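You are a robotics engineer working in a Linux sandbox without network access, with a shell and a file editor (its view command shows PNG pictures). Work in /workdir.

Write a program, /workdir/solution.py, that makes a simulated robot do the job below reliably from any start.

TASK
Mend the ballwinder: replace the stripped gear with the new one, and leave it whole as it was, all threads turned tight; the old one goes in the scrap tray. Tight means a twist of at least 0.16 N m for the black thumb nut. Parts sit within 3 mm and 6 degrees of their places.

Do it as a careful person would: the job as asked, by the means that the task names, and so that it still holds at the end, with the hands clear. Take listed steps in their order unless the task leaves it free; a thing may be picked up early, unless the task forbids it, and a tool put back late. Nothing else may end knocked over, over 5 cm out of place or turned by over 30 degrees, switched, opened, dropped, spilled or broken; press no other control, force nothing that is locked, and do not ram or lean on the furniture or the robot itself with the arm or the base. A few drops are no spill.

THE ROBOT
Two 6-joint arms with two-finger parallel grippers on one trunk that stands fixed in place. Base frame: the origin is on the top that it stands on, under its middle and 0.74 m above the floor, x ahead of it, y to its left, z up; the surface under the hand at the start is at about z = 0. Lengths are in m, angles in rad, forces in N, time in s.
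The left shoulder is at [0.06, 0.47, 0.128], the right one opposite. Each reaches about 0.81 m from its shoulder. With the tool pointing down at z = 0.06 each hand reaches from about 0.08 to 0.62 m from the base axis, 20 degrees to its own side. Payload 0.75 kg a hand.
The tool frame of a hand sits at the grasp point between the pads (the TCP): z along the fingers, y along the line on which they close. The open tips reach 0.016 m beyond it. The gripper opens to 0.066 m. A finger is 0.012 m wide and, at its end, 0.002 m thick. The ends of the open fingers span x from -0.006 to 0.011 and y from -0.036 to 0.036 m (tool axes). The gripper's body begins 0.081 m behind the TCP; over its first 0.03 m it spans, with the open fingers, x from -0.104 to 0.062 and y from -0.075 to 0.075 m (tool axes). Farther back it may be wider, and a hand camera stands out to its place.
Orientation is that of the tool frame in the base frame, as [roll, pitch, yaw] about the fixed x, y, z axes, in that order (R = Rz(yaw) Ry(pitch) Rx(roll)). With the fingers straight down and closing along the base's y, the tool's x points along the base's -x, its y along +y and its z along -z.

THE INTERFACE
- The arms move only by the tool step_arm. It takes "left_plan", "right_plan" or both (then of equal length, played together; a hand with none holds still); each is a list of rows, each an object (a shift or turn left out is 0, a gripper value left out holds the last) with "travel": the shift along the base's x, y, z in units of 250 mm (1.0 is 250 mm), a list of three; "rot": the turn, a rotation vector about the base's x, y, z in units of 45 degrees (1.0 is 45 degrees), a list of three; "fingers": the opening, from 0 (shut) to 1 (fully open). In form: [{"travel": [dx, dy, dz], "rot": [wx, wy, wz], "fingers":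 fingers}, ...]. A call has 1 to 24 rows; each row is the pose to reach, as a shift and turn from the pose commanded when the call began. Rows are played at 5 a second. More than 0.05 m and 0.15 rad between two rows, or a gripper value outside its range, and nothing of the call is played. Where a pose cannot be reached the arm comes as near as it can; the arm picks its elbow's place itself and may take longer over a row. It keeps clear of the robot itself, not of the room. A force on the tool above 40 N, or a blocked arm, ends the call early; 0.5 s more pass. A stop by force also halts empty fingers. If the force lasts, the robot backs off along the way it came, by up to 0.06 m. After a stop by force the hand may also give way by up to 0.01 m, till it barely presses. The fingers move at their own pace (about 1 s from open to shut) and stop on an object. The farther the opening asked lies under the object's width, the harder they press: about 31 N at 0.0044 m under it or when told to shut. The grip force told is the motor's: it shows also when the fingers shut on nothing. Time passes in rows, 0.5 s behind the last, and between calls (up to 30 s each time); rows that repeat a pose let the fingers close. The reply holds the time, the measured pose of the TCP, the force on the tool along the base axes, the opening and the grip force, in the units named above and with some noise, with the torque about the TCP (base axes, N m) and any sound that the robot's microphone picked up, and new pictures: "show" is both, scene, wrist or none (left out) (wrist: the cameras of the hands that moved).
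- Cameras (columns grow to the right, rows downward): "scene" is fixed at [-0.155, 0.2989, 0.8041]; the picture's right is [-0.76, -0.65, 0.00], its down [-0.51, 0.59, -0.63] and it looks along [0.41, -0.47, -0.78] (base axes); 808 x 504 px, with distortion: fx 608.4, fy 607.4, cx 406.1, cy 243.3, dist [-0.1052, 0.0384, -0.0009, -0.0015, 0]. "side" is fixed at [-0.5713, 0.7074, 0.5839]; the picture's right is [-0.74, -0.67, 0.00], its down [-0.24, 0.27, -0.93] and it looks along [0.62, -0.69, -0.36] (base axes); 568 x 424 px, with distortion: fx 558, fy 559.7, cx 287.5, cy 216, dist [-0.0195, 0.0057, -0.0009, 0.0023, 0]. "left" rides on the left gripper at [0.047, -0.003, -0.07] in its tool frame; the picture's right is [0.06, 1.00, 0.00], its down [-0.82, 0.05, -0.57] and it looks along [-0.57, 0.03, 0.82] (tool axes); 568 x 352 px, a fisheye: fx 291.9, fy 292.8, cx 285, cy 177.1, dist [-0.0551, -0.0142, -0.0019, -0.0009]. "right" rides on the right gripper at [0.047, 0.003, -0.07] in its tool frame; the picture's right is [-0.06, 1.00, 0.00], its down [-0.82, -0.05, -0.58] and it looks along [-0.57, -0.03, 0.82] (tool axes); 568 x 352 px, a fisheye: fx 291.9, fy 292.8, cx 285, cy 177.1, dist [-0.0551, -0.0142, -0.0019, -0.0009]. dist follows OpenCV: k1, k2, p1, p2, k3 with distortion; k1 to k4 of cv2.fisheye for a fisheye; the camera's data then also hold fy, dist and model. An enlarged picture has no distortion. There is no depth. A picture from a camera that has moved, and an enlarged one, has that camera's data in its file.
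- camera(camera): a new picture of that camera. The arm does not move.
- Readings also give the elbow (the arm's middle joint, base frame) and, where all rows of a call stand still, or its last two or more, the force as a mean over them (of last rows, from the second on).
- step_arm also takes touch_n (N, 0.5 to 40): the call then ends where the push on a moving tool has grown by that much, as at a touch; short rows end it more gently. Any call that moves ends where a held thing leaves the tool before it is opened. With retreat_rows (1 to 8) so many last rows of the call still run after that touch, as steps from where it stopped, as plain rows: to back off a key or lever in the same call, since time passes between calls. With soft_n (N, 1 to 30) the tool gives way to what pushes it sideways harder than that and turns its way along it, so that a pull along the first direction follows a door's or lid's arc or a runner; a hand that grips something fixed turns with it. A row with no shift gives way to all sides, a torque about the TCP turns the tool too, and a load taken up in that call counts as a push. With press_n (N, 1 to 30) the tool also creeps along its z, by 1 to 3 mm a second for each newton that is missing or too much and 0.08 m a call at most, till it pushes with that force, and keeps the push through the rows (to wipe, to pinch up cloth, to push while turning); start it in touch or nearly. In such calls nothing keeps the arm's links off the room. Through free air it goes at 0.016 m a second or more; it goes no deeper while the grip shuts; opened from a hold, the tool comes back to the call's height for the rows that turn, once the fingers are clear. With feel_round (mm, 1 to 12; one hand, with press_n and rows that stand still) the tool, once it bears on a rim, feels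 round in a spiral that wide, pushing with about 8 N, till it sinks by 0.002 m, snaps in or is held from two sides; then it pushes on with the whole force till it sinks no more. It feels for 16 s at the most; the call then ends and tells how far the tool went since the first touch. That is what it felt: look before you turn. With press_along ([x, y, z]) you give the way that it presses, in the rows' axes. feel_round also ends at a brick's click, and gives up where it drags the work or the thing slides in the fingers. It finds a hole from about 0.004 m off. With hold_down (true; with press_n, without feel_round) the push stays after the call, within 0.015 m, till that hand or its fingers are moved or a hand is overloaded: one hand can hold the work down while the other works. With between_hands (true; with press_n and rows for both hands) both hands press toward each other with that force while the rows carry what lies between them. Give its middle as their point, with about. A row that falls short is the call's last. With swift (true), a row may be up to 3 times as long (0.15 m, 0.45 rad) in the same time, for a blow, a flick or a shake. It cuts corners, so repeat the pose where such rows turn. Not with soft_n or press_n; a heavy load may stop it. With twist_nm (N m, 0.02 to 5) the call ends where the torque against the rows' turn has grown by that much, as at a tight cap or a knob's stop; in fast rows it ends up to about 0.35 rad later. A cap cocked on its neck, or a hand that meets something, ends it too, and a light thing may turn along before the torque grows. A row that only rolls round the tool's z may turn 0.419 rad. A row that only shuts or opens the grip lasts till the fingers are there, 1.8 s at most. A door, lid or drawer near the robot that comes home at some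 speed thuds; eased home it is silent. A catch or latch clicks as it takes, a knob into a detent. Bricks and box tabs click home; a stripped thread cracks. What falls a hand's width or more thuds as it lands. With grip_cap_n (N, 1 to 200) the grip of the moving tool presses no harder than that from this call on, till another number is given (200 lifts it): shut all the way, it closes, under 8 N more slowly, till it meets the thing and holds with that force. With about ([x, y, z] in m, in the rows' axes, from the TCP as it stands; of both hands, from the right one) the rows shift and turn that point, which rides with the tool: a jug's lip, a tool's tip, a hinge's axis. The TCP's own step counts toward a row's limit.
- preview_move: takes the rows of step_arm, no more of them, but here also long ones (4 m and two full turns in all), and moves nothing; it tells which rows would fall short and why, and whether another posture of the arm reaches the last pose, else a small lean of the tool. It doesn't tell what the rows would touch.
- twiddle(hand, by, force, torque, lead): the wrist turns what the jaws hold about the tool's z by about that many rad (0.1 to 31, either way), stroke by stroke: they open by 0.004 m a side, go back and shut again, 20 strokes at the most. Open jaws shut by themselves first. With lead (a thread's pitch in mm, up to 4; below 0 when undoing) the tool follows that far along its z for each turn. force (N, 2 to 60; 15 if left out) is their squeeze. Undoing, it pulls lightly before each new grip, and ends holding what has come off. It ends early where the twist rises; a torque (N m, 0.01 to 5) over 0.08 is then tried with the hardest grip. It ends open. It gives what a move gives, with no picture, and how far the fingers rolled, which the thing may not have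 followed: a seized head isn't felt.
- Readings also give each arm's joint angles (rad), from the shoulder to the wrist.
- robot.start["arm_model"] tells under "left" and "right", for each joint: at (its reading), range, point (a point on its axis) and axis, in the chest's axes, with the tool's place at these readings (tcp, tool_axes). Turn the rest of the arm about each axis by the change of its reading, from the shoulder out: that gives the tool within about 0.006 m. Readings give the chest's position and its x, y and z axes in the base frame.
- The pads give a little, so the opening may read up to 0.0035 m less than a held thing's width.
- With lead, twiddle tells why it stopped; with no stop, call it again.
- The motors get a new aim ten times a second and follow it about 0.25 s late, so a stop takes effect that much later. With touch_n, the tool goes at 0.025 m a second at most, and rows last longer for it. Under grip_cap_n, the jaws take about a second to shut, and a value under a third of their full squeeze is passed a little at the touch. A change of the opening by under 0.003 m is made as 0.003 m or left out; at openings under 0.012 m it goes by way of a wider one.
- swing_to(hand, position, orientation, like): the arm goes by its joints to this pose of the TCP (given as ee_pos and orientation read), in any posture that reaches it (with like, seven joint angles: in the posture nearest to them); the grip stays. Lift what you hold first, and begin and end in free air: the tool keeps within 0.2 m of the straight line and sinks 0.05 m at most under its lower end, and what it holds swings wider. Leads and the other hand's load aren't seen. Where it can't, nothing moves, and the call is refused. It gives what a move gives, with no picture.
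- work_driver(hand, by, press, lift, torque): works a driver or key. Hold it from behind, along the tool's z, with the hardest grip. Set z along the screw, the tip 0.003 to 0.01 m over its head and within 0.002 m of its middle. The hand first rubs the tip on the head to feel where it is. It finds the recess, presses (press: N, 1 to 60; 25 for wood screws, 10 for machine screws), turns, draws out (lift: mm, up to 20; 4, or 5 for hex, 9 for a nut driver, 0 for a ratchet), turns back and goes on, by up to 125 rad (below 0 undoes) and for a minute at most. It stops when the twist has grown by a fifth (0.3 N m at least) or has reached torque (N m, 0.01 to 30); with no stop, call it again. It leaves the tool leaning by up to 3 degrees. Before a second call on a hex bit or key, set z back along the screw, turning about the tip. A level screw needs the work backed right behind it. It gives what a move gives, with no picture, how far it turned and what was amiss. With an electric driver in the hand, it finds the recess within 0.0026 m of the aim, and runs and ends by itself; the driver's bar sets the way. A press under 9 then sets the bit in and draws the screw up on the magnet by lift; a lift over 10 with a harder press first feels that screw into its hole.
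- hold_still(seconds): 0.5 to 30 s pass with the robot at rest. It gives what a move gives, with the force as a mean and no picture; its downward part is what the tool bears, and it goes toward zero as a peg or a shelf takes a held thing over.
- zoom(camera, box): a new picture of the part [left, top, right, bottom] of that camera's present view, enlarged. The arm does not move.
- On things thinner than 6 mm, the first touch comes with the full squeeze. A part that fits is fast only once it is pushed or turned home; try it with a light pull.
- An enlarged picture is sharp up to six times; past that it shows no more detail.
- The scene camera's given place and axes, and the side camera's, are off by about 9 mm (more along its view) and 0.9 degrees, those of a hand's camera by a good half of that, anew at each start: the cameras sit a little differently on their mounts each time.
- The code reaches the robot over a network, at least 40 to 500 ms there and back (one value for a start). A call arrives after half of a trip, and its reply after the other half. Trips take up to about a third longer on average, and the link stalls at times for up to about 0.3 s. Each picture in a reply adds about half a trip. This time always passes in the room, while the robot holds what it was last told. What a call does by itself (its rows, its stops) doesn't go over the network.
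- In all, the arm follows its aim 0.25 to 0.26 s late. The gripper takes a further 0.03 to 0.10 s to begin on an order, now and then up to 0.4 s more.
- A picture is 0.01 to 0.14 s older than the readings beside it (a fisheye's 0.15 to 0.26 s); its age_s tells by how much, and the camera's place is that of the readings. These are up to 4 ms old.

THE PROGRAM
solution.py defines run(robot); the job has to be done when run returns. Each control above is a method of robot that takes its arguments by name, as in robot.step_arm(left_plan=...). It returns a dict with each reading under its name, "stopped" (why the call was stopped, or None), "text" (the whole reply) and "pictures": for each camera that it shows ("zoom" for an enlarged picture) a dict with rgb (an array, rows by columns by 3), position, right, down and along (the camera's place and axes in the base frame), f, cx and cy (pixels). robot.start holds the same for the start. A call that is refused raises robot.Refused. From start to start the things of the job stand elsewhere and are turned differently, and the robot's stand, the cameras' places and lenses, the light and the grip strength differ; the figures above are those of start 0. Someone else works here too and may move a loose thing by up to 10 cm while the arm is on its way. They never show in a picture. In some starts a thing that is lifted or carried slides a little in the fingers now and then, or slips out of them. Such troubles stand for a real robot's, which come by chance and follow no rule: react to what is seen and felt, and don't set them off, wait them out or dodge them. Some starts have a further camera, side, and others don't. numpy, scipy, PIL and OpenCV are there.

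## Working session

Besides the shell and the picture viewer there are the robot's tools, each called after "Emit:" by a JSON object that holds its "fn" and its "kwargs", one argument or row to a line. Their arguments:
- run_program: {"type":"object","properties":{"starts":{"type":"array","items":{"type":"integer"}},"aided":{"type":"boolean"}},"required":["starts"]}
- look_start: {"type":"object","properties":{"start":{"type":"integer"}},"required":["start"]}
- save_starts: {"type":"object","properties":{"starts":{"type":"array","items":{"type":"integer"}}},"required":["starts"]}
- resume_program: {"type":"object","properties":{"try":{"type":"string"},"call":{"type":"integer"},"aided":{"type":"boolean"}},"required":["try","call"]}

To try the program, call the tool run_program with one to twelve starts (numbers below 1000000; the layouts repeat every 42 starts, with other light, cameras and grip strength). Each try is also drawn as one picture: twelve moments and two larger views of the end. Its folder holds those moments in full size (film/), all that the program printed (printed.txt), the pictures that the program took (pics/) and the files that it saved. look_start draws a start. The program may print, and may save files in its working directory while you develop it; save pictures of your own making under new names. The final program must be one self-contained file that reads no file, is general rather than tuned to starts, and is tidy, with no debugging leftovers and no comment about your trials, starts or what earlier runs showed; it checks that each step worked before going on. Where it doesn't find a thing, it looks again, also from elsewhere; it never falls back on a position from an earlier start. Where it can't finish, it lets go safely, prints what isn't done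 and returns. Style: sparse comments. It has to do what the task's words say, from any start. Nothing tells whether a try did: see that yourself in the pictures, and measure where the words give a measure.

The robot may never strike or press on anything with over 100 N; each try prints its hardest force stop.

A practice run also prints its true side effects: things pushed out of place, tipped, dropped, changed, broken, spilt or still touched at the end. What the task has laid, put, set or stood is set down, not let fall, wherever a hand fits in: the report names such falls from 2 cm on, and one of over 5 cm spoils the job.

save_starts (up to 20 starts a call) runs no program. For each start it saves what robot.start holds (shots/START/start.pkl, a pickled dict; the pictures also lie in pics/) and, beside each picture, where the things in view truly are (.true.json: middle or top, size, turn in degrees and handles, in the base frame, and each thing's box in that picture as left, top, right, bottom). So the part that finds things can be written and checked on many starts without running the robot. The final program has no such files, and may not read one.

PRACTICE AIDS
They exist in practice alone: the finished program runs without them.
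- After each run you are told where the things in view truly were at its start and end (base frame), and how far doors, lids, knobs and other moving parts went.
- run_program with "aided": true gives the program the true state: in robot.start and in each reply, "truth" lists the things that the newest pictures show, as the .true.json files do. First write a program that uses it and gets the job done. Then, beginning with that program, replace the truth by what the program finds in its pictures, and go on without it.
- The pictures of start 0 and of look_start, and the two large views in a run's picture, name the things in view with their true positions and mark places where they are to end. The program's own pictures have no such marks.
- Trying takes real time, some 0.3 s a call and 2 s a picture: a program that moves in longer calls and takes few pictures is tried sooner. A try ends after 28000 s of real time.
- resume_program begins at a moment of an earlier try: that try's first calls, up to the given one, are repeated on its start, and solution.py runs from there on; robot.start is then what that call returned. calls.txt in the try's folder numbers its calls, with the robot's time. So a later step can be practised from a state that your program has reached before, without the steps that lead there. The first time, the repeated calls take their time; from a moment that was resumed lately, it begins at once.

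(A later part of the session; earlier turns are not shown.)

```bash
cd /workdir; mkdir -p dev; cat > dev/look.py <<'E'
import pickle, json, numpy as np, cv2
s=pickle.load(open('shots/0/start.pkl','rb'))
for k,v in s.items():
    if k=='pictures':
        for c,p in v.items(): print(c,{a:(b.shape if hasattr(b,'shape') and a=='rgb' else b) for a,b in p.items()})
    else: print(k,v)
for i in range(20):
    t=json.load(open(f'shots/{i}/pics/000_scene.true.json'))['things']
    s=pickle.load(open(f'shots/{i}/start.pkl','rb'))
    print('---',i,list(s['pictures']),s['pictures']['scene']['position'],s['pictures']['scene']['along'],s['pictures']['scene']['rgb'].shape, s['left_ee_pos'],s['right_ee_pos'],s['chest position'])
    for o in t:
        if 'centre' in o: print('   ',o['name'],o['centre'],o['size'],o['yaw'],o['foot_top_z'])
E
python3 dev/look.py
```

```text
stopped None
text t: 0.0
left_ee_pos: [0.3299, 0.1233, 0.2135]
left_orientation: [3.128, -0.011, 3.136]
left_force: [-0.3, 0.3, -0.9]
left_wrist_torque: [0.02, 0.03, -0.05]
left_opening: 0.066
left_finger_force: 0.1
left_joint angles: [0.909, 0.291, 0.0, 1.23, 0.0, 1.639, 0.904]
left_elbow: [0.148, 0.3571, 0.3981]
right_ee_pos: [0.334, -0.112, 0.2432]
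right_orientation: [-3.129, -0.009, -3.138]
right_force: [0.3, -0.7, 0.1]
right_wrist_torque: [0.0, -0.01, 0.01]
right_opening: 0.066
right_finger_force: 0.0
right_joint angles: [0.918, 0.349, 0.0, 1.044, 0.0, 1.765, 0.913]
right_elbow: [0.156, -0.3439, 0.3901]
chest position: [-0.0001, -0.0, 0.1278]
chest axes: [[1.0, 0.0, 0.0], [0.0, 1.0, 0.0], [0.0, 0.0, 1.0]]
t 0.0
left_ee_pos [0.3299, 0.1233, 0.2135]
left_orientation [3.128, -0.011, 3.136]
left_force [-0.3, 0.3, -0.9]
left_wrist_torque [0.02, 0.03, -0.05]
left_opening 0.066
left_finger_force 0.1
left_joint angles [0.909, 0.291, 0.0, 1.23, 0.0, 1.639, 0.904]
left_elbow [0.148, 0.3571, 0.3981]
right_ee_pos [0.334, -0.112, 0.2432]
right_orientation [-3.129, -0.009, -3.138]
right_force [0.3, -0.7, 0.1]
right_wrist_torque [0.0, -0.01, 0.01]
right_opening 0.066
right_finger_force 0.0
right_joint angles [0.918, 0.349, 0.0, 1.044, 0.0, 1.765, 0.913]
right_elbow [0.156, -0.3439, 0.3901]
chest position [-0.0001, -0.0, 0.1278]
chest axes [[1.0, 0.0, 0.0], [0.0, 1.0, 0.0], [0.0, 0.0, 1.0]]
scene {'position': array([-0.155 ,  0.2989,  0.8041]), 'right': array([-0.7584, -0.6518,  0.    ]), 'down': array([-0.5085,  0.5918, -0.6255]), 'along': array([ 0.4077, -0.4744, -0.7802]), 'f': 608.4, 'cx': 406.1, 'cy': 243.3, 'fy': 607.4, 'dist': array([-0.1052,  0.0384, -0.0009, -0.0015,  0.    ]), 'model': 'radial', 'age_s': 0.052, 'rgb': (504, 808, 3)}
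right {'position': array([ 0.2873, -0.1075,  0.313 ]), 'right': array([ 0.0551,  0.9984, -0.0126]), 'down': array([ 0.8208, -0.0381,  0.57  ]), 'along': array([ 0.5686, -0.0417, -0.8215]), 'f': 291.9, 'cx': 285.0, 'cy': 177.1, 'fy': 292.8, 'dist': array([-0.0551, -0.0142, -0.0019, -0.0009]), 'model': 'fisheye', 'age_s': 0.244, 'rgb': (352, 568, 3)}
left {'position': array([0.2842, 0.1195, 0.285 ]), 'right': array([-0.0554,  0.9984,  0.0142]), 'down': array([0.8225, 0.0376, 0.5675]), 'along': array([ 0.5661,  0.0432, -0.8233]), 'f': 291.9, 'cx': 285.0, 'cy': 177.1, 'fy': 292.8, 'dist': array([-0.0551, -0.0142, -0.0019, -0.0009]), 'model': 'fisheye', 'age_s': 0.224, 'rgb': (352, 568, 3)}
side {'position': array([-0.5713,  0.7074,  0.5839]), 'right': array([-0.7428, -0.6695,  0.    ]), 'down': array([-0.2438,  0.2705, -0.9313]), 'along': array([ 0.6235, -0.6918, -0.3642]), 'f': 558.0, 'cx': 287.5, 'cy': 216.0, 'fy': 559.7, 'dist': array([-0.0195,  0.0057, -0.0009,  0.0023,  0.    ]), 'model': 'radial', 'age_s': 0.043, 'rgb': (424, 568, 3)}
arm_model {'left': {'at': [0.90897, 0.29112, 0.00017, 1.23028, 0.00087, 1.63799, 0.90321], 'range': [[-3.05433, 3.05433], [-1.81514, 1.22173], [0.0, 0.0], [0.03491, 3.10669], [-3.05433, 3.05433], [-1.8326, 2.19911], [-3.05433, 3.05433]], 'point': [[0.06, 0.47, -0.048], [0.06, 0.47, 0.0], [0.06, 0.47, 0.0], [0.148, 0.3571, 0.2703], [0.2707, 0.1995, 0.2802], [0.3321, 0.1207, 0.2851], [0.3309, 0.1221, 0.1804]], 'axis': [[0.0, 0.0, -1.0], [0.7889, 0.6145, 0.0], [0.0, 0.0, 0.0], [0.7889, 0.6145, 0.0], [-0.6138, 0.788, -0.0493], [0.7889, 0.6145, -0.0008], [0.0117, -0.0137, 0.9998]], 'slides': [False, False, False, False, False, False, False], 'tcp': [0.3298, 0.1234, 0.0854], 'tool_axes': [[-0.9999, 0.005, 0.011], [0.0052, 0.9999, 0.0136], [-0.0109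, 0.0137, -0.9998]]}, 'right': {'at': [0.91804, 0.34907, 0.0, 1.04353, -0.00052, 1.76418, 0.91316], 'range': [[-3.05433, 3.05433], [-1.81514, 1.22173], [0.0, 0.0], [0.03491, 3.10669], [-3.05433, 3.05433], [-1.8326, 2.19911], [-3.05433, 3.05433]], 'point': [[0.06, -0.47, -0.048], [0.06, -0.47, 0.0], [0.06, -0.47, 0.0], [0.1563, -0.3441, 0.2616], [0.2758, -0.1877, 0.2971], [0.3356, -0.1095, 0.3148], [0.3347, -0.1108, 0.2101]], 'axis': [[0.0, 0.0, 1.0], [-0.7944, 0.6074, 0.0], [0.0, 0.0, 0.0], [-0.7944, 0.6074, 0.0], [0.5977, 0.7818, 0.1774], [-0.7944, 0.6074, -0.0005], [-0.0087, -0.0122, -0.9999]], 'slides': [False, False, False, False, False, False, False], 'tcp': [0.334, -0.1119, 0.1151], 'tool_axes': [[-1.0, -0.004, 0.0079], [-0.0041, 0.9999, -0.0122], [-0.0079, -0.0122, -0.9999]]}}
--- 0 ['scene', 'right', 'left', 'side'] [-0.155   0.2989  0.8041] [ 0.4077 -0.4744 -0.7802] (504, 808, 3) [0.3299, 0.1233, 0.2135] [0.334, -0.112, 0.2432] [-0.0001, -0.0, 0.1278]
    large drive gear [0.14, 0.097, 0.035] [0.071, 0.071, 0.056] -90.0 [0.007, 0.063]
    spindle pinion [0.14, 0.009, 0.035] [0.023, 0.023, 0.056] -90.0 [0.007, 0.063]
    new gear [0.114, -0.157, 0.01] [0.039, 0.039, 0.02] -24.0 [0.0, 0.02]
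    bridge plate [0.14, 0.05, 0.042] [0.228, 0.028, 0.006] -90.0 [0.039, 0.045]
    black thumb nut [0.14, 0.15, 0.052] [0.025, 0.025, 0.015] -90.0 [0.045, 0.06]
    black thumb nut [0.14, -0.05, 0.052] [0.025, 0.025, 0.015] -90.0 [0.045, 0.06]
    ballwinder crank [0.119, 0.097, 0.073] [0.02, 0.062, 0.048] -90.0 [0.049, 0.097]
    winding cone [0.14, 0.009, 0.094] [0.048, 0.048, 0.09] -90.0 [0.049, 0.139]
    stripped gear [0.14, 0.041, 0.028] [0.039, 0.039, 0.02] -90.0 [0.018, 0.038]
    leaflet [0.445, 0.062, 0.133] [0.42, 0.193, 0.265] -74.0 [0.0, 0.265]
    ballwinder base [0.14, 0.05, 0.029] [0.236, 0.092, 0.057] -90.0 [0.0, 0.057]
    scrap tray [0.249, -0.297, 0.013] [0.12, 0.09, 0.025] -79.0 [0.0, 0.025]
--- 1 ['scene', 'right', 'left', 'side'] [-0.3921  0.3395  0.6632] [ 0.5751 -0.5643 -0.5923] (504, 808, 3) [0.3391, 0.0947, 0.2136] [0.3733, -0.185, 0.2138] [-0.0001, -0.0, 0.128]
    large drive gear [0.14, 0.097, 0.035] [0.071, 0.071, 0.056] -90.0 [0.007, 0.063]
    spindle pinion [0.14, 0.009, 0.035] [0.023, 0.023, 0.056] -90.0 [0.007, 0.063]
    new gear [0.078, -0.241, 0.01] [0.039, 0.039, 0.02] -66.0 [0.0, 0.02]
    bridge plate [0.14, 0.05, 0.042] [0.228, 0.028, 0.006] -90.0 [0.039, 0.045]
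    black thumb nut [0.14, 0.15, 0.052] [0.025, 0.025, 0.015] -90.0 [0.045, 0.06]
    black thumb nut [0.14, -0.05, 0.052] [0.025, 0.025, 0.015] -90.0 [0.045, 0.06]
    ballwinder crank [0.119, 0.097, 0.073] [0.02, 0.062, 0.048] -90.0 [0.049, 0.097]
    winding cone [0.14, 0.009, 0.094] [0.048, 0.048, 0.09] -90.0 [0.049, 0.139]
    stripped gear [0.14, 0.041, 0.028] [0.039, 0.039, 0.02] -90.0 [0.018, 0.038]
    leaflet [0.446, -0.018, 0.133] [0.42, 0.193, 0.265] -74.0 [0.0, 0.265]
    scrap tray [0.221, -0.237, 0.013] [0.12, 0.09, 0.025] -95.0 [0.0, 0.025]
    ballwinder base [0.14, 0.05, 0.029] [0.236, 0.092, 0.057] -90.0 [0.0, 0.057]
--- 2 ['scene', 'right', 'left', 'side'] [-0.1846 -0.5074  0.7946] [ 0.3304  0.5512 -0.7661] (504, 808, 3) [0.3304, 0.1224, 0.2142] [0.3284, -0.1291, 0.2477] [0.0, -0.0001, 0.1279]
    large drive gear [0.14, 0.097, 0.035] [0.071, 0.071, 0.056] -90.0 [0.007, 0.063]
    spindle pinion [0.14, 0.009, 0.035] [0.023, 0.023, 0.056] -90.0 [0.007, 0.063]
    new gear [0.046, -0.149, 0.01] [0.039, 0.039, 0.02] -136.0 [0.0, 0.02]
    bridge plate [0.14, 0.05, 0.042] [0.228, 0.028, 0.006] -90.0 [0.039, 0.045]
    black thumb nut [0.14, 0.15, 0.052] [0.025, 0.025, 0.015] -90.0 [0.045, 0.06]
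    black thumb nut [0.14, -0.05, 0.052] [0.025, 0.025, 0.015] -90.0 [0.045, 0.06]
    ballwinder crank [0.119, 0.097, 0.073] [0.02, 0.062, 0.048] -90.0 [0.049, 0.097]
    winding cone [0.14, 0.009, 0.094] [0.048, 0.048, 0.09] -90.0 [0.049, 0.139]
    stripped gear [0.14, 0.041, 0.028] [0.039, 0.039, 0.02] -90.0 [0.018, 0.038]
    leaflet [0.405, 0.084, 0.133] [0.42, 0.193, 0.265] -79.0 [0.0, 0.265]
    scrap tray [0.227, -0.246, 0.013] [0.12, 0.09, 0.025] -122.0 [0.0, 0.025]
    ballwinder base [0.14, 0.05, 0.029] [0.236, 0.092, 0.057] -90.0 [0.0, 0.057]
--- 3 ['scene', 'right', 'left', 'side'] [-0.4762 -0.865   0.8264] [ 0.4328  0.7028 -0.5645] (504, 808, 3) [0.3055, 0.1778, 0.2759] [0.34, -0.0932, 0.2395] [-0.0001, -0.0001, 0.1279]
    large drive gear [0.14, 0.097, 0.035] [0.071, 0.071, 0.056] -90.0 [0.007, 0.063]
    spindle pinion [0.14, 0.009, 0.035] [0.023, 0.023, 0.056] -90.0 [0.007, 0.063]
    new gear [0.034, -0.158, 0.01] [0.039, 0.039, 0.02] -20.0 [0.0, 0.02]
    bridge plate [0.14, 0.05, 0.042] [0.228, 0.028, 0.006] -90.0 [0.039, 0.045]
    black thumb nut [0.14, 0.15, 0.052] [0.025, 0.025, 0.015] -90.0 [0.045, 0.06]
    black thumb nut [0.14, -0.05, 0.052] [0.025, 0.025, 0.015] -90.0 [0.045, 0.06]
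    ballwinder crank [0.119, 0.097, 0.073] [0.02, 0.062, 0.048] -90.0 [0.049, 0.097]
    winding cone [0.14, 0.009, 0.094] [0.048, 0.048, 0.09] -90.0 [0.049, 0.139]
    stripped gear [0.14, 0.041, 0.028] [0.039, 0.039, 0.02] -90.0 [0.018, 0.038]
    leaflet [0.394, 0.01, 0.133] [0.42, 0.193, 0.265] -103.0 [0.0, 0.265]
    scrap tray [0.172, -0.243, 0.013] [0.12, 0.09, 0.025] -173.0 [0.0, 0.025]
    ballwinder base [0.14, 0.05, 0.029] [0.236, 0.092, 0.057] -90.0 [0.0, 0.057]
--- 4 ['scene', 'right', 'left', 'side'] [-0.4037  0.2001  0.7784] [ 0.5813 -0.4019 -0.7075] (504, 808, 3) [0.3318, 0.1181, 0.2143] [0.3189, -0.1503, 0.2664] [0.0, 0.0002, 0.128]
    large drive gear [0.14, 0.097, 0.035] [0.071, 0.071, 0.056] -90.0 [0.007, 0.063]
    spindle pinion [0.14, 0.009, 0.035] [0.023, 0.023, 0.056] -90.0 [0.007, 0.063]
    new gear [0.012, -0.23, 0.01] [0.039, 0.039, 0.02] -110.0 [0.0, 0.02]
    bridge plate [0.14, 0.05, 0.042] [0.228, 0.028, 0.006] -90.0 [0.039, 0.045]
    black thumb nut [0.14, 0.15, 0.052] [0.025, 0.025, 0.015] -90.0 [0.045, 0.06]
    black thumb nut [0.14, -0.05, 0.052] [0.025, 0.025, 0.015] -90.0 [0.045, 0.06]
    ballwinder crank [0.119, 0.097, 0.073] [0.02, 0.062, 0.048] -90.0 [0.049, 0.097]
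    winding cone [0.14, 0.009, 0.094] [0.048, 0.048, 0.09] -90.0 [0.049, 0.139]
    stripped gear [0.14, 0.041, 0.028] [0.039, 0.039, 0.02] -90.0 [0.018, 0.038]
    leaflet [0.401, 0.071, 0.133] [0.42, 0.193, 0.265] -74.0 [0.0, 0.265]
    ballwinder base [0.14, 0.05, 0.029] [0.236, 0.092, 0.057] -90.0 [0.0, 0.057]
    scrap tray [0.187, -0.295, 0.013] [0.12, 0.09, 0.025] -92.0 [0.0, 0.025]
--- 5 ['scene', 'right', 'left', 'side'] [-0.1344 -0.5733  0.6378] [ 0.2523  0.7245 -0.6414] (504, 808, 3) [0.3222, 0.1429, 0.2139] [0.3409, -0.0891, 0.2128] [-0.0001, 0.0002, 0.128]
    large drive gear [0.14, 0.097, 0.035] [0.071, 0.071, 0.056] -90.0 [0.007, 0.063]
    spindle pinion [0.14, 0.009, 0.035] [0.023, 0.023, 0.056] -90.0 [0.007, 0.063]
    new gear [0.104, -0.134, 0.01] [0.039, 0.039, 0.02] -67.0 [0.0, 0.02]
    bridge plate [0.14, 0.05, 0.042] [0.228, 0.028, 0.006] -90.0 [0.039, 0.045]
    black thumb nut [0.14, 0.15, 0.052] [0.025, 0.025, 0.015] -90.0 [0.045, 0.06]
    black thumb nut [0.14, -0.05, 0.052] [0.025, 0.025, 0.015] -90.0 [0.045, 0.06]
    ballwinder crank [0.119, 0.097, 0.073] [0.02, 0.062, 0.048] -90.0 [0.049, 0.097]
    winding cone [0.14, 0.009, 0.094] [0.048, 0.048, 0.09] -90.0 [0.049, 0.139]
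    stripped gear [0.14, 0.041, 0.028] [0.039, 0.039, 0.02] -90.0 [0.018, 0.038]
    leaflet [0.346, 0.116, 0.133] [0.42, 0.193, 0.265] -86.0 [0.0, 0.265]
    scrap tray [0.233, -0.199, 0.013] [0.12, 0.09, 0.025] -79.0 [0.0, 0.025]
    ballwinder base [0.14, 0.05, 0.029] [0.236, 0.092, 0.057] -90.0 [0.0, 0.057]
--- 6 ['scene', 'right', 'left', 'side'] [-0.2403  0.5085  0.5811] [ 0.4478 -0.7194 -0.531 ] (504, 808, 3) [0.311, 0.1679, 0.2894] [0.322, -0.1442, 0.2399] [0.0, 0.0, 0.1281]
    large drive gear [0.14, 0.097, 0.035] [0.071, 0.071, 0.056] -90.0 [0.007, 0.063]
    spindle pinion [0.14, 0.009, 0.035] [0.023, 0.023, 0.056] -90.0 [0.007, 0.063]
    new gear [0.085, -0.155, 0.01] [0.039, 0.039, 0.02] 76.0 [0.0, 0.02]
    bridge plate [0.14, 0.05, 0.042] [0.228, 0.028, 0.006] -90.0 [0.039, 0.045]
    black thumb nut [0.14, 0.15, 0.052] [0.025, 0.025, 0.015] -90.0 [0.045, 0.06]
    black thumb nut [0.14, -0.05, 0.052] [0.025, 0.025, 0.015] -90.0 [0.045, 0.06]
    ballwinder crank [0.119, 0.097, 0.073] [0.02, 0.062, 0.048] -90.0 [0.049, 0.097]
    winding cone [0.14, 0.009, 0.094] [0.048, 0.048, 0.09] -90.0 [0.049, 0.139]
    stripped gear [0.14, 0.041, 0.028] [0.039, 0.039, 0.02] -90.0 [0.018, 0.038]
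    leaflet [0.422, -0.017, 0.133] [0.42, 0.193, 0.265] -74.0 [0.0, 0.265]
    scrap tray [0.104, -0.27, 0.013] [0.12, 0.09, 0.025] -64.0 [0.0, 0.025]
    ballwinder base [0.14, 0.05, 0.029] [0.236, 0.092, 0.057] -90.0 [0.0, 0.057]
--- 7 ['scene', 'right', 'left', 'side'] [-0.3998 -0.5164  0.5763] [ 0.5752  0.6131 -0.5415] (504, 808, 3) [0.3247, 0.137, 0.214] [0.3291, -0.1287, 0.2433] [0.0, -0.0, 0.1281]
    large drive gear [0.14, 0.097, 0.035] [0.071, 0.071, 0.056] -90.0 [0.007, 0.063]
    spindle pinion [0.14, 0.009, 0.035] [0.023, 0.023, 0.056] -90.0 [0.007, 0.063]
    new gear [0.096, -0.119, 0.01] [0.039, 0.039, 0.02] 103.0 [0.0, 0.02]
    bridge plate [0.14, 0.05, 0.042] [0.228, 0.028, 0.006] -90.0 [0.039, 0.045]
    black thumb nut [0.14, 0.15, 0.052] [0.025, 0.025, 0.015] -90.0 [0.045, 0.06]
    black thumb nut [0.14, -0.05, 0.052] [0.025, 0.025, 0.015] -90.0 [0.045, 0.06]
    ballwinder crank [0.119, 0.097, 0.073] [0.02, 0.062, 0.048] -90.0 [0.049, 0.097]
    winding cone [0.14, 0.009, 0.094] [0.048, 0.048, 0.09] -90.0 [0.049, 0.139]
    stripped gear [0.14, 0.041, 0.028] [0.039, 0.039, 0.02] -90.0 [0.018, 0.038]
    leaflet [0.328, 0.072, 0.133] [0.42, 0.193, 0.265] -97.0 [0.0, 0.265]
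    ballwinder base [0.14, 0.05, 0.029] [0.236, 0.092, 0.057] -90.0 [0.0, 0.057]
    scrap tray [0.154, -0.247, 0.013] [0.12, 0.09, 0.025] 138.0 [0.0, 0.025]
--- 8 ['scene', 'right', 'left', 'side'] [-0.2907  0.2225  0.8538] [ 0.4962 -0.2327 -0.8364] (504, 808, 3) [0.3217, 0.1452, 0.2687] [0.3037, -0.1788, 0.2462] [0.0001, 0.0002, 0.1279]
    large drive gear [0.11, -0.097, 0.035] [0.071, 0.071, 0.056] 90.0 [0.007, 0.063]
    spindle pinion [0.11, -0.009, 0.035] [0.023, 0.023, 0.056] 90.0 [0.007, 0.063]
    new gear [0.019, 0.115, 0.01] [0.039, 0.039, 0.02] -133.0 [0.0, 0.02]
    bridge plate [0.11, -0.05, 0.042] [0.228, 0.028, 0.006] 90.0 [0.039, 0.045]
    black thumb nut [0.11, -0.15, 0.052] [0.025, 0.025, 0.015] 90.0 [0.045, 0.06]
    black thumb nut [0.11, 0.05, 0.052] [0.025, 0.025, 0.015] 90.0 [0.045, 0.06]
    ballwinder crank [0.131, -0.097, 0.073] [0.02, 0.062, 0.048] 90.0 [0.049, 0.097]
    winding cone [0.11, -0.009, 0.094] [0.048, 0.048, 0.09] 90.0 [0.049, 0.139]
    stripped gear [0.11, -0.041, 0.028] [0.039, 0.039, 0.02] 90.0 [0.018, 0.038]
    scrap tray [0.204, 0.273, 0.013] [0.12, 0.09, 0.025] -29.0 [0.0, 0.025]
    ballwinder base [0.11, -0.05, 0.029] [0.236, 0.092, 0.057] 90.0 [0.0, 0.057]
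--- 9 ['scene', 'right', 'left', 'side'] [-0.1865 -0.4098  0.8185] [ 0.3477  0.4693 -0.8117] (504, 808, 3) [0.3629, 0.2056, 0.2145] [0.3294, -0.1259, 0.2139] [-0.0, -0.0, 0.128]
    large drive gear [0.16, -0.097, 0.035] [0.071, 0.071, 0.056] 90.0 [0.007, 0.063]
    spindle pinion [0.16, -0.009, 0.035] [0.023, 0.023, 0.056] 90.0 [0.007, 0.063]
    new gear [0.201, 0.239, 0.01] [0.039, 0.039, 0.02] 15.0 [0.0, 0.02]
    bridge plate [0.16, -0.05, 0.042] [0.228, 0.028, 0.006] 90.0 [0.039, 0.045]
    black thumb nut [0.16, -0.15, 0.052] [0.025, 0.025, 0.015] 90.0 [0.045, 0.06]
    black thumb nut [0.16, 0.05, 0.052] [0.025, 0.025, 0.015] 90.0 [0.045, 0.06]
    ballwinder crank [0.181, -0.097, 0.073] [0.02, 0.062, 0.048] 90.0 [0.049, 0.097]
    winding cone [0.16, -0.009, 0.094] [0.048, 0.048, 0.09] 90.0 [0.049, 0.139]
    stripped gear [0.16, -0.041, 0.028] [0.039, 0.039, 0.02] 90.0 [0.018, 0.038]
    ballwinder base [0.16, -0.05, 0.029] [0.236, 0.092, 0.057] 90.0 [0.0, 0.057]
    scrap tray [0.02, 0.28, 0.013] [0.12, 0.09, 0.025] 96.0 [0.0, 0.025]
--- 10 ['scene', 'right', 'left', 'side'] [-0.4696  0.402   0.5796] [ 0.691  -0.5455 -0.4744] (504, 808, 3) [0.294, 0.1959, 0.2613] [0.2784, -0.0757, 0.2501] [-0.0, 0.0, 0.1281]
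    large drive gear [0.14, 0.097, 0.035] [0.071, 0.071, 0.056] -90.0 [0.007, 0.063]
    spindle pinion [0.14, 0.009, 0.035] [0.023, 0.023, 0.056] -90.0 [0.007, 0.063]
    new gear [0.055, -0.114, 0.01] [0.039, 0.039, 0.02] -113.0 [0.0, 0.02]
    bridge plate [0.14, 0.05, 0.042] [0.228, 0.028, 0.006] -90.0 [0.039, 0.045]
    black thumb nut [0.14, 0.15, 0.052] [0.025, 0.025, 0.015] -90.0 [0.045, 0.06]
    black thumb nut [0.14, -0.05, 0.052] [0.025, 0.025, 0.015] -90.0 [0.045, 0.06]
    ballwinder crank [0.119, 0.097, 0.073] [0.02, 0.062, 0.048] -90.0 [0.049, 0.097]
    winding cone [0.14, 0.009, 0.094] [0.048, 0.048, 0.09] -90.0 [0.049, 0.139]
    stripped gear [0.14, 0.041, 0.028] [0.039, 0.039, 0.02] -90.0 [0.018, 0.038]
    leaflet [0.376, 0.111, 0.133] [0.42, 0.193, 0.265] -78.0 [0.0, 0.265]
    scrap tray [0.197, -0.2, 0.013] [0.12, 0.09, 0.025] -96.0 [0.0, 0.025]
    ballwinder base [0.14, 0.05, 0.029] [0.236, 0.092, 0.057] -90.0 [0.0, 0.057]
--- 11 ['scene', 'right', 'left', 'side'] [-0.1134  0.4201  0.8464] [ 0.2701 -0.57   -0.776 ] (504, 808, 3) [0.3144, 0.1611, 0.2567] [0.3313, -0.1198, 0.2138] [-0.0, -0.0001, 0.128]
    large drive gear [0.14, 0.097, 0.035] [0.071, 0.071, 0.056] -90.0 [0.007, 0.063]
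    spindle pinion [0.14, 0.009, 0.035] [0.023, 0.023, 0.056] -90.0 [0.007, 0.063]
    new gear [0.088, -0.194, 0.01] [0.039, 0.039, 0.02] 153.0 [0.0, 0.02]
    bridge plate [0.14, 0.05, 0.042] [0.228, 0.028, 0.006] -90.0 [0.039, 0.045]
    black thumb nut [0.14, 0.15, 0.052] [0.025, 0.025, 0.015] -90.0 [0.045, 0.06]
    black thumb nut [0.14, -0.05, 0.052] [0.025, 0.025, 0.015] -90.0 [0.045, 0.06]
    ballwinder crank [0.119, 0.097, 0.073] [0.02, 0.062, 0.048] -90.0 [0.049, 0.097]
    winding cone [0.14, 0.009, 0.094] [0.048, 0.048, 0.09] -90.0 [0.049, 0.139]
    stripped gear [0.14, 0.041, 0.028] [0.039, 0.039, 0.02] -90.0 [0.018, 0.038]
    leaflet [0.441, 0.085, 0.133] [0.42, 0.193, 0.265] -91.0 [0.0, 0.265]
    scrap tray [0.254, -0.231, 0.013] [0.12, 0.09, 0.025] -170.0 [0.0, 0.025]
    ballwinder base [0.14, 0.05, 0.029] [0.236, 0.092, 0.057] -90.0 [0.0, 0.057]
--- 12 ['scene', 'right', 'left', 'side'] [-0.3543  0.4669  0.6691] [ 0.5156 -0.6453 -0.5637] (504, 808, 3) [0.261, 0.1239, 0.3206] [0.3286, -0.1267, 0.2141] [-0.0, 0.0, 0.1281]
    large drive gear [0.14, 0.097, 0.035] [0.071, 0.071, 0.056] -90.0 [0.007, 0.063]
    spindle pinion [0.14, 0.009, 0.035] [0.023, 0.023, 0.056] -90.0 [0.007, 0.063]
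    new gear [-0.002, -0.089, 0.01] [0.039, 0.039, 0.02] -161.0 [0.0, 0.02]
    bridge plate [0.14, 0.05, 0.042] [0.228, 0.028, 0.006] -90.0 [0.039, 0.045]
    black thumb nut [0.14, 0.15, 0.052] [0.025, 0.025, 0.015] -90.0 [0.045, 0.06]
    black thumb nut [0.14, -0.05, 0.052] [0.025, 0.025, 0.015] -90.0 [0.045, 0.06]
    ballwinder crank [0.119, 0.097, 0.073] [0.02, 0.062, 0.048] -90.0 [0.049, 0.097]
    winding cone [0.14, 0.009, 0.094] [0.048, 0.048, 0.09] -90.0 [0.049, 0.139]
    stripped gear [0.14, 0.041, 0.028] [0.039, 0.039, 0.02] -90.0 [0.018, 0.038]
    leaflet [0.36, 0.124, 0.133] [0.42, 0.193, 0.265] -73.0 [0.0, 0.265]
    scrap tray [0.305, -0.284, 0.013] [0.12, 0.09, 0.025] -105.0 [0.0, 0.025]
    ballwinder base [0.14, 0.05, 0.029] [0.236, 0.092, 0.057] -90.0 [0.0, 0.057]
--- 13 ['scene', 'right', 'left', 'side'] [-0.3732 -0.2427  0.8845] [ 0.5062  0.2843 -0.8142] (504, 808, 3) [0.3755, 0.1814, 0.2138] [0.3307, -0.1237, 0.2376] [0.0001, 0.0002, 0.128]
    large drive gear [0.14, 0.097, 0.035] [0.071, 0.071, 0.056] -90.0 [0.007, 0.063]
    spindle pinion [0.14, 0.009, 0.035] [0.023, 0.023, 0.056] -90.0 [0.007, 0.063]
    new gear [0.011, -0.131, 0.01] [0.039, 0.039, 0.02] 50.0 [0.0, 0.02]
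    bridge plate [0.14, 0.05, 0.042] [0.228, 0.028, 0.006] -90.0 [0.039, 0.045]
    black thumb nut [0.14, 0.15, 0.052] [0.025, 0.025, 0.015] -90.0 [0.045, 0.06]
    black thumb nut [0.14, -0.05, 0.052] [0.025, 0.025, 0.015] -90.0 [0.045, 0.06]
    ballwinder crank [0.119, 0.097, 0.073] [0.02, 0.062, 0.048] -90.0 [0.049, 0.097]
    winding cone [0.14, 0.009, 0.094] [0.048, 0.048, 0.09] -90.0 [0.049, 0.139]
    stripped gear [0.14, 0.041, 0.028] [0.039, 0.039, 0.02] -90.0 [0.018, 0.038]
    leaflet [0.418, 0.133, 0.133] [0.42, 0.193, 0.265] -105.0 [0.0, 0.265]
    scrap tray [0.116, -0.231, 0.013] [0.12, 0.09, 0.025] 4.0 [0.0, 0.025]
    ballwinder base [0.14, 0.05, 0.029] [0.236, 0.092, 0.057] -90.0 [0.0, 0.057]
--- 14 ['scene', 'right', 'left', 'side'] [-0.4446 -0.8048  0.9052] [ 0.402   0.6446 -0.6502] (504, 808, 3) [0.365, 0.2018, 0.2144] [0.3223, -0.143, 0.2142] [0.0, -0.0, 0.1281]
    large drive gear [0.14, 0.097, 0.035] [0.071, 0.071, 0.056] -90.0 [0.007, 0.063]
    spindle pinion [0.14, 0.009, 0.035] [0.023, 0.023, 0.056] -90.0 [0.007, 0.063]
    new gear [0.215, -0.158, 0.01] [0.039, 0.039, 0.02] -145.0 [0.0, 0.02]
    bridge plate [0.14, 0.05, 0.042] [0.228, 0.028, 0.006] -90.0 [0.039, 0.045]
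    black thumb nut [0.14, 0.15, 0.052] [0.025, 0.025, 0.015] -90.0 [0.045, 0.06]
    black thumb nut [0.14, -0.05, 0.052] [0.025, 0.025, 0.015] -90.0 [0.045, 0.06]
    ballwinder crank [0.119, 0.097, 0.073] [0.02, 0.062, 0.048] -90.0 [0.049, 0.097]
    winding cone [0.14, 0.009, 0.094] [0.048, 0.048, 0.09] -90.0 [0.049, 0.139]
    stripped gear [0.14, 0.041, 0.028] [0.039, 0.039, 0.02] -90.0 [0.018, 0.038]
    leaflet [0.415, 0.137, 0.133] [0.42, 0.193, 0.265] -96.0 [0.0, 0.265]
    ballwinder base [0.14, 0.05, 0.029] [0.236, 0.092, 0.057] -90.0 [0.0, 0.057]
    scrap tray [0.096, -0.268, 0.013] [0.12, 0.09, 0.025] 59.0 [0.0, 0.025]
--- 15 ['scene', 'right', 'left', 'side'] [-0.4482 -0.6554  1.0314] [ 0.418   0.5393 -0.7311] (504, 808, 3) [0.3143, 0.1602, 0.2458] [0.2717, -0.0964, 0.271] [0.0, 0.0001, 0.1281]
    large drive gear [0.14, 0.097, 0.035] [0.071, 0.071, 0.056] -90.0 [0.007, 0.063]
    spindle pinion [0.14, 0.009, 0.035] [0.023, 0.023, 0.056] -90.0 [0.007, 0.063]
    new gear [0.013, -0.097, 0.01] [0.039, 0.039, 0.02] 48.0 [0.0, 0.02]
    bridge plate [0.14, 0.05, 0.042] [0.228, 0.028, 0.006] -90.0 [0.039, 0.045]
    black thumb nut [0.14, 0.15, 0.052] [0.025, 0.025, 0.015] -90.0 [0.045, 0.06]
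    black thumb nut [0.14, -0.05, 0.052] [0.025, 0.025, 0.015] -90.0 [0.045, 0.06]
    ballwinder crank [0.119, 0.097, 0.073] [0.02, 0.062, 0.048] -90.0 [0.049, 0.097]
    winding cone [0.14, 0.009, 0.094] [0.048, 0.048, 0.09] -90.0 [0.049, 0.139]
    stripped gear [0.14, 0.041, 0.028] [0.039, 0.039, 0.02] -90.0 [0.018, 0.038]
    leaflet [0.352, -0.018, 0.133] [0.42, 0.193, 0.265] -97.0 [0.0, 0.265]
    ballwinder base [0.14, 0.05, 0.029] [0.236, 0.092, 0.057] -90.0 [0.0, 0.057]
    scrap tray [0.14, -0.237, 0.013] [0.12, 0.09, 0.025] -2.0 [0.0, 0.025]
--- 16 ['scene', 'right', 'left', 'side'] [-0.2838  0.4116  0.7564] [ 0.5063 -0.5467 -0.6669] (504, 808, 3) [0.3256, 0.1348, 0.2137] [0.3245, -0.1376, 0.2661] [0.0001, 0.0, 0.128]
    large drive gear [0.14, 0.097, 0.035] [0.071, 0.071, 0.056] -90.0 [0.007, 0.063]
    spindle pinion [0.14, 0.009, 0.035] [0.023, 0.023, 0.056] -90.0 [0.007, 0.063]
    new gear [0.27, -0.146, 0.01] [0.039, 0.039, 0.02] -64.0 [0.0, 0.02]
    bridge plate [0.14, 0.05, 0.042] [0.228, 0.028, 0.006] -90.0 [0.039, 0.045]
    black thumb nut [0.14, 0.15, 0.052] [0.025, 0.025, 0.015] -90.0 [0.045, 0.06]
    black thumb nut [0.14, -0.05, 0.052] [0.025, 0.025, 0.015] -90.0 [0.045, 0.06]
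    ballwinder crank [0.119, 0.097, 0.073] [0.02, 0.062, 0.048] -90.0 [0.049, 0.097]
    winding cone [0.14, 0.009, 0.094] [0.048, 0.048, 0.09] -90.0 [0.049, 0.139]
    stripped gear [0.14, 0.041, 0.028] [0.039, 0.039, 0.02] -90.0 [0.018, 0.038]
    leaflet [0.413, 0.167, 0.133] [0.42, 0.193, 0.265] -76.0 [0.0, 0.265]
    ballwinder base [0.14, 0.05, 0.029] [0.236, 0.092, 0.057] -90.0 [0.0, 0.057]
    scrap tray [0.201, -0.292, 0.013] [0.12, 0.09, 0.025] -116.0 [0.0, 0.025]
--- 17 ['scene', 'right', 'left', 'side'] [-0.1377  0.3983  0.7199] [ 0.3911 -0.5772 -0.7169] (504, 808, 3) [0.3254, 0.1361, 0.2671] [0.3272, -0.13, 0.214] [0.0001, -0.0001, 0.128]
    large drive gear [0.14, 0.097, 0.035] [0.071, 0.071, 0.056] -90.0 [0.007, 0.063]
    spindle pinion [0.14, 0.009, 0.035] [0.023, 0.023, 0.056] -90.0 [0.007, 0.063]
    new gear [0.263, -0.09, 0.01] [0.039, 0.039, 0.02] -81.0 [0.0, 0.02]
    bridge plate [0.14, 0.05, 0.042] [0.228, 0.028, 0.006] -90.0 [0.039, 0.045]
    black thumb nut [0.14, 0.15, 0.052] [0.025, 0.025, 0.015] -90.0 [0.045, 0.06]
    black thumb nut [0.14, -0.05, 0.052] [0.025, 0.025, 0.015] -90.0 [0.045, 0.06]
    ballwinder crank [0.119, 0.097, 0.073] [0.02, 0.062, 0.048] -90.0 [0.049, 0.097]
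    winding cone [0.14, 0.009, 0.094] [0.048, 0.048, 0.09] -90.0 [0.049, 0.139]
    stripped gear [0.14, 0.041, 0.028] [0.039, 0.039, 0.02] -90.0 [0.018, 0.038]
    leaflet [0.43, -0.038, 0.133] [0.42, 0.193, 0.265] -85.0 [0.0, 0.265]
    ballwinder base [0.14, 0.05, 0.029] [0.236, 0.092, 0.057] -90.0 [0.0, 0.057]
    scrap tray [0.119, -0.282, 0.013] [0.12, 0.09, 0.025] -81.0 [0.0, 0.025]
--- 18 ['scene', 'right', 'left', 'side'] [-0.1732  0.3123  0.8425] [ 0.3527 -0.495  -0.7941] (504, 808, 3) [0.3338, 0.1142, 0.2622] [0.3075, -0.1725, 0.2516] [0.0001, 0.0001, 0.128]
    large drive gear [0.14, 0.097, 0.035] [0.071, 0.071, 0.056] -90.0 [0.007, 0.063]
    spindle pinion [0.14, 0.009, 0.035] [0.023, 0.023, 0.056] -90.0 [0.007, 0.063]
    new gear [0.073, -0.177, 0.01] [0.039, 0.039, 0.02] 106.0 [0.0, 0.02]
    bridge plate [0.14, 0.05, 0.042] [0.228, 0.028, 0.006] -90.0 [0.039, 0.045]
    black thumb nut [0.14, 0.15, 0.052] [0.025, 0.025, 0.015] -90.0 [0.045, 0.06]
    black thumb nut [0.14, -0.05, 0.052] [0.025, 0.025, 0.015] -90.0 [0.045, 0.06]
    ballwinder crank [0.119, 0.097, 0.073] [0.02, 0.062, 0.048] -90.0 [0.049, 0.097]
    winding cone [0.14, 0.009, 0.094] [0.048, 0.048, 0.09] -90.0 [0.049, 0.139]
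    stripped gear [0.14, 0.041, 0.028] [0.039, 0.039, 0.02] -90.0 [0.018, 0.038]
    leaflet [0.32, 0.082, 0.133] [0.42, 0.193, 0.265] -91.0 [0.0, 0.265]
    scrap tray [0.219, -0.328, 0.013] [0.12, 0.09, 0.025] -113.0 [0.0, 0.025]
    ballwinder base [0.14, 0.05, 0.029] [0.236, 0.092, 0.057] -90.0 [0.0, 0.057]
--- 19 ['scene', 'right', 'left', 'side'] [-0.2927  0.3703  0.8006] [ 0.5531 -0.4664 -0.6903] (504, 808, 3) [0.3155, 0.1577, 0.2542] [0.3284, -0.1273, 0.2138] [-0.0001, -0.0001, 0.1279]
    large drive gear [0.14, 0.097, 0.035] [0.071, 0.071, 0.056] -90.0 [0.007, 0.063]
    spindle pinion [0.14, 0.009, 0.035] [0.023, 0.023, 0.056] -90.0 [0.007, 0.063]
    new gear [0.139, -0.16, 0.01] [0.039, 0.039, 0.02] 91.0 [0.0, 0.02]
    bridge plate [0.14, 0.05, 0.042] [0.228, 0.028, 0.006] -90.0 [0.039, 0.045]
    black thumb nut [0.14, 0.15, 0.052] [0.025, 0.025, 0.015] -90.0 [0.045, 0.06]
    black thumb nut [0.14, -0.05, 0.052] [0.025, 0.025, 0.015] -90.0 [0.045, 0.06]
    ballwinder crank [0.119, 0.097, 0.073] [0.02, 0.062, 0.048] -90.0 [0.049, 0.097]
    winding cone [0.14, 0.009, 0.094] [0.048, 0.048, 0.09] -90.0 [0.049, 0.139]
    stripped gear [0.14, 0.041, 0.028] [0.039, 0.039, 0.02] -90.0 [0.018, 0.038]
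    leaflet [0.443, 0.148, 0.133] [0.42, 0.193, 0.265] -83.0 [0.0, 0.265]
    scrap tray [0.283, -0.296, 0.013] [0.12, 0.09, 0.025] -77.0 [0.0, 0.025]
    ballwinder base [0.14, 0.05, 0.029] [0.236, 0.092, 0.057] -90.0 [0.0, 0.057]
```

Emit:
{"fn": "save_starts", "kwargs": {
  "starts": [20,21,22,23,24,25,26,27,28,29,30,31,32,33,34,35,36,37,38,39]
}}

```text
shots/20: start.pkl, pics/000_scene.true.json, pics/000_right.true.json, pics/000_left.true.json, pics/000_side.true.json
shots/21: start.pkl, pics/000_scene.true.json, pics/000_right.true.json, pics/000_left.true.json, pics/000_side.true.json
shots/22: start.pkl, pics/000_scene.true.json, pics/000_right.true.json, pics/000_left.true.json, pics/000_side.true.json
shots/23: start.pkl, pics/000_scene.true.json, pics/000_right.true.json, pics/000_left.true.json, pics/000_side.true.json
shots/24: start.pkl, pics/000_scene.true.json, pics/000_right.true.json, pics/000_left.true.json, pics/000_side.true.json
shots/25: start.pkl, pics/000_scene.true.json, pics/000_right.true.json, pics/000_left.true.json, pics/000_side.true.json
shots/26: start.pkl, pics/000_scene.true.json, pics/000_right.true.json, pics/000_left.true.json, pics/000_side.true.json
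shots/27: start.pkl, pics/000_scene.true.json, pics/000_right.true.json, pics/000_left.true.json, pics/000_side.true.json
shots/28: start.pkl, pics/000_scene.true.json, pics/000_right.true.json, pics/000_left.true.json, pics/000_side.true.json
shots/29: start.pkl, pics/000_scene.true.json, pics/000_right.true.json, pics/000_left.true.json, pics/000_side.true.json
shots/30: start.pkl, pics/000_scene.true.json, pics/000_right.true.json, pics/000_left.true.json, pics/000_side.true.json
shots/31: start.pkl, pics/000_scene.true.json, pics/000_right.true.json, pics/000_left.true.json, pics/000_side.true.json
shots/32: start.pkl, pics/000_scene.true.json, pics/000_right.true.json, pics/000_left.true.json, pics/000_side.true.json
shots/33: start.pkl, pics/000_scene.true.json, pics/000_right.true.json, pics/000_left.true.json, pics/000_side.true.json
shots/34: start.pkl, pics/000_scene.true.json, pics/000_right.true.json, pics/000_left.true.json, pics/000_side.true.json
shots/35: start.pkl, pics/000_scene.true.json, pics/000_right.true.json, pics/000_left.true.json, pics/000_side.true.json
shots/36: start.pkl, pics/000_scene.true.json, pics/000_right.true.json, pics/000_left.true.json, pics/000_side.true.json
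shots/37: start.pkl, pics/000_scene.true.json, pics/000_right.true.json, pics/000_left.true.json, pics/000_side.true.json
shots/38: start.pkl, pics/000_scene.true.json, pics/000_right.true.json, pics/000_left.true.json, pics/000_side.true.json
shots/39: start.pkl, pics/000_scene.true.json, pics/000_right.true.json, pics/000_left.true.json, pics/000_side.true.json
```

Emit:
{"fn": "save_starts", "kwargs": {
  "starts": [40,41,42,43,44,45,46,47,48,49,50,51,52,53,54,55,56,57,58,59]
}}

```text
shots/40: start.pkl, pics/000_scene.true.json, pics/000_right.true.json, pics/000_left.true.json, pics/000_side.true.json
shots/41: start.pkl, pics/000_scene.true.json, pics/000_right.true.json, pics/000_left.true.json, pics/000_side.true.json
shots/42: start.pkl, pics/000_scene.true.json, pics/000_right.true.json, pics/000_left.true.json, pics/000_side.true.json
shots/43: start.pkl, pics/000_scene.true.json, pics/000_right.true.json, pics/000_left.true.json, pics/000_side.true.json
shots/44: start.pkl, pics/000_scene.true.json, pics/000_right.true.json, pics/000_left.true.json, pics/000_side.true.json
shots/45: start.pkl, pics/000_scene.true.json, pics/000_right.true.json, pics/000_left.true.json, pics/000_side.true.json
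shots/46: start.pkl, pics/000_scene.true.json, pics/000_right.true.json, pics/000_left.true.json, pics/000_side.true.json
shots/47: start.pkl, pics/000_scene.true.json, pics/000_right.true.json, pics/000_left.true.json, pics/000_side.true.json
shots/48: start.pkl, pics/000_scene.true.json, pics/000_right.true.json, pics/000_left.true.json, pics/000_side.true.json
shots/49: start.pkl, pics/000_scene.true.json, pics/000_right.true.json, pics/000_left.true.json, pics/000_side.true.json
shots/50: start.pkl, pics/000_scene.true.json, pics/000_right.true.json, pics/000_left.true.json, pics/000_side.true.json
shots/51: start.pkl, pics/000_scene.true.json, pics/000_right.true.json, pics/000_left.true.json, pics/000_side.true.json
shots/52: start.pkl, pics/000_scene.true.json, pics/000_right.true.json, pics/000_left.true.json, pics/000_side.true.json
shots/53: start.pkl, pics/000_scene.true.json, pics/000_right.true.json, pics/000_left.true.json, pics/000_side.true.json
shots/54: start.pkl, pics/000_scene.true.json, pics/000_right.true.json, pics/000_left.true.json, pics/000_side.true.json
shots/55: start.pkl, pics/000_scene.true.json, pics/000_right.true.json, pics/000_left.true.json, pics/000_side.true.json
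shots/56: start.pkl, pics/000_scene.true.json, pics/000_right.true.json, pics/000_left.true.json, pics/000_side.true.json
shots/57: start.pkl, pics/000_scene.true.json, pics/000_right.true.json, pics/000_left.true.json, pics/000_side.true.json
shots/58: start.pkl, pics/000_scene.true.json, pics/000_right.true.json, pics/000_left.true.json, pics/000_side.true.json
shots/59: start.pkl, pics/000_scene.true.json, pics/000_right.true.json, pics/000_left.true.json, pics/000_side.true.json
```

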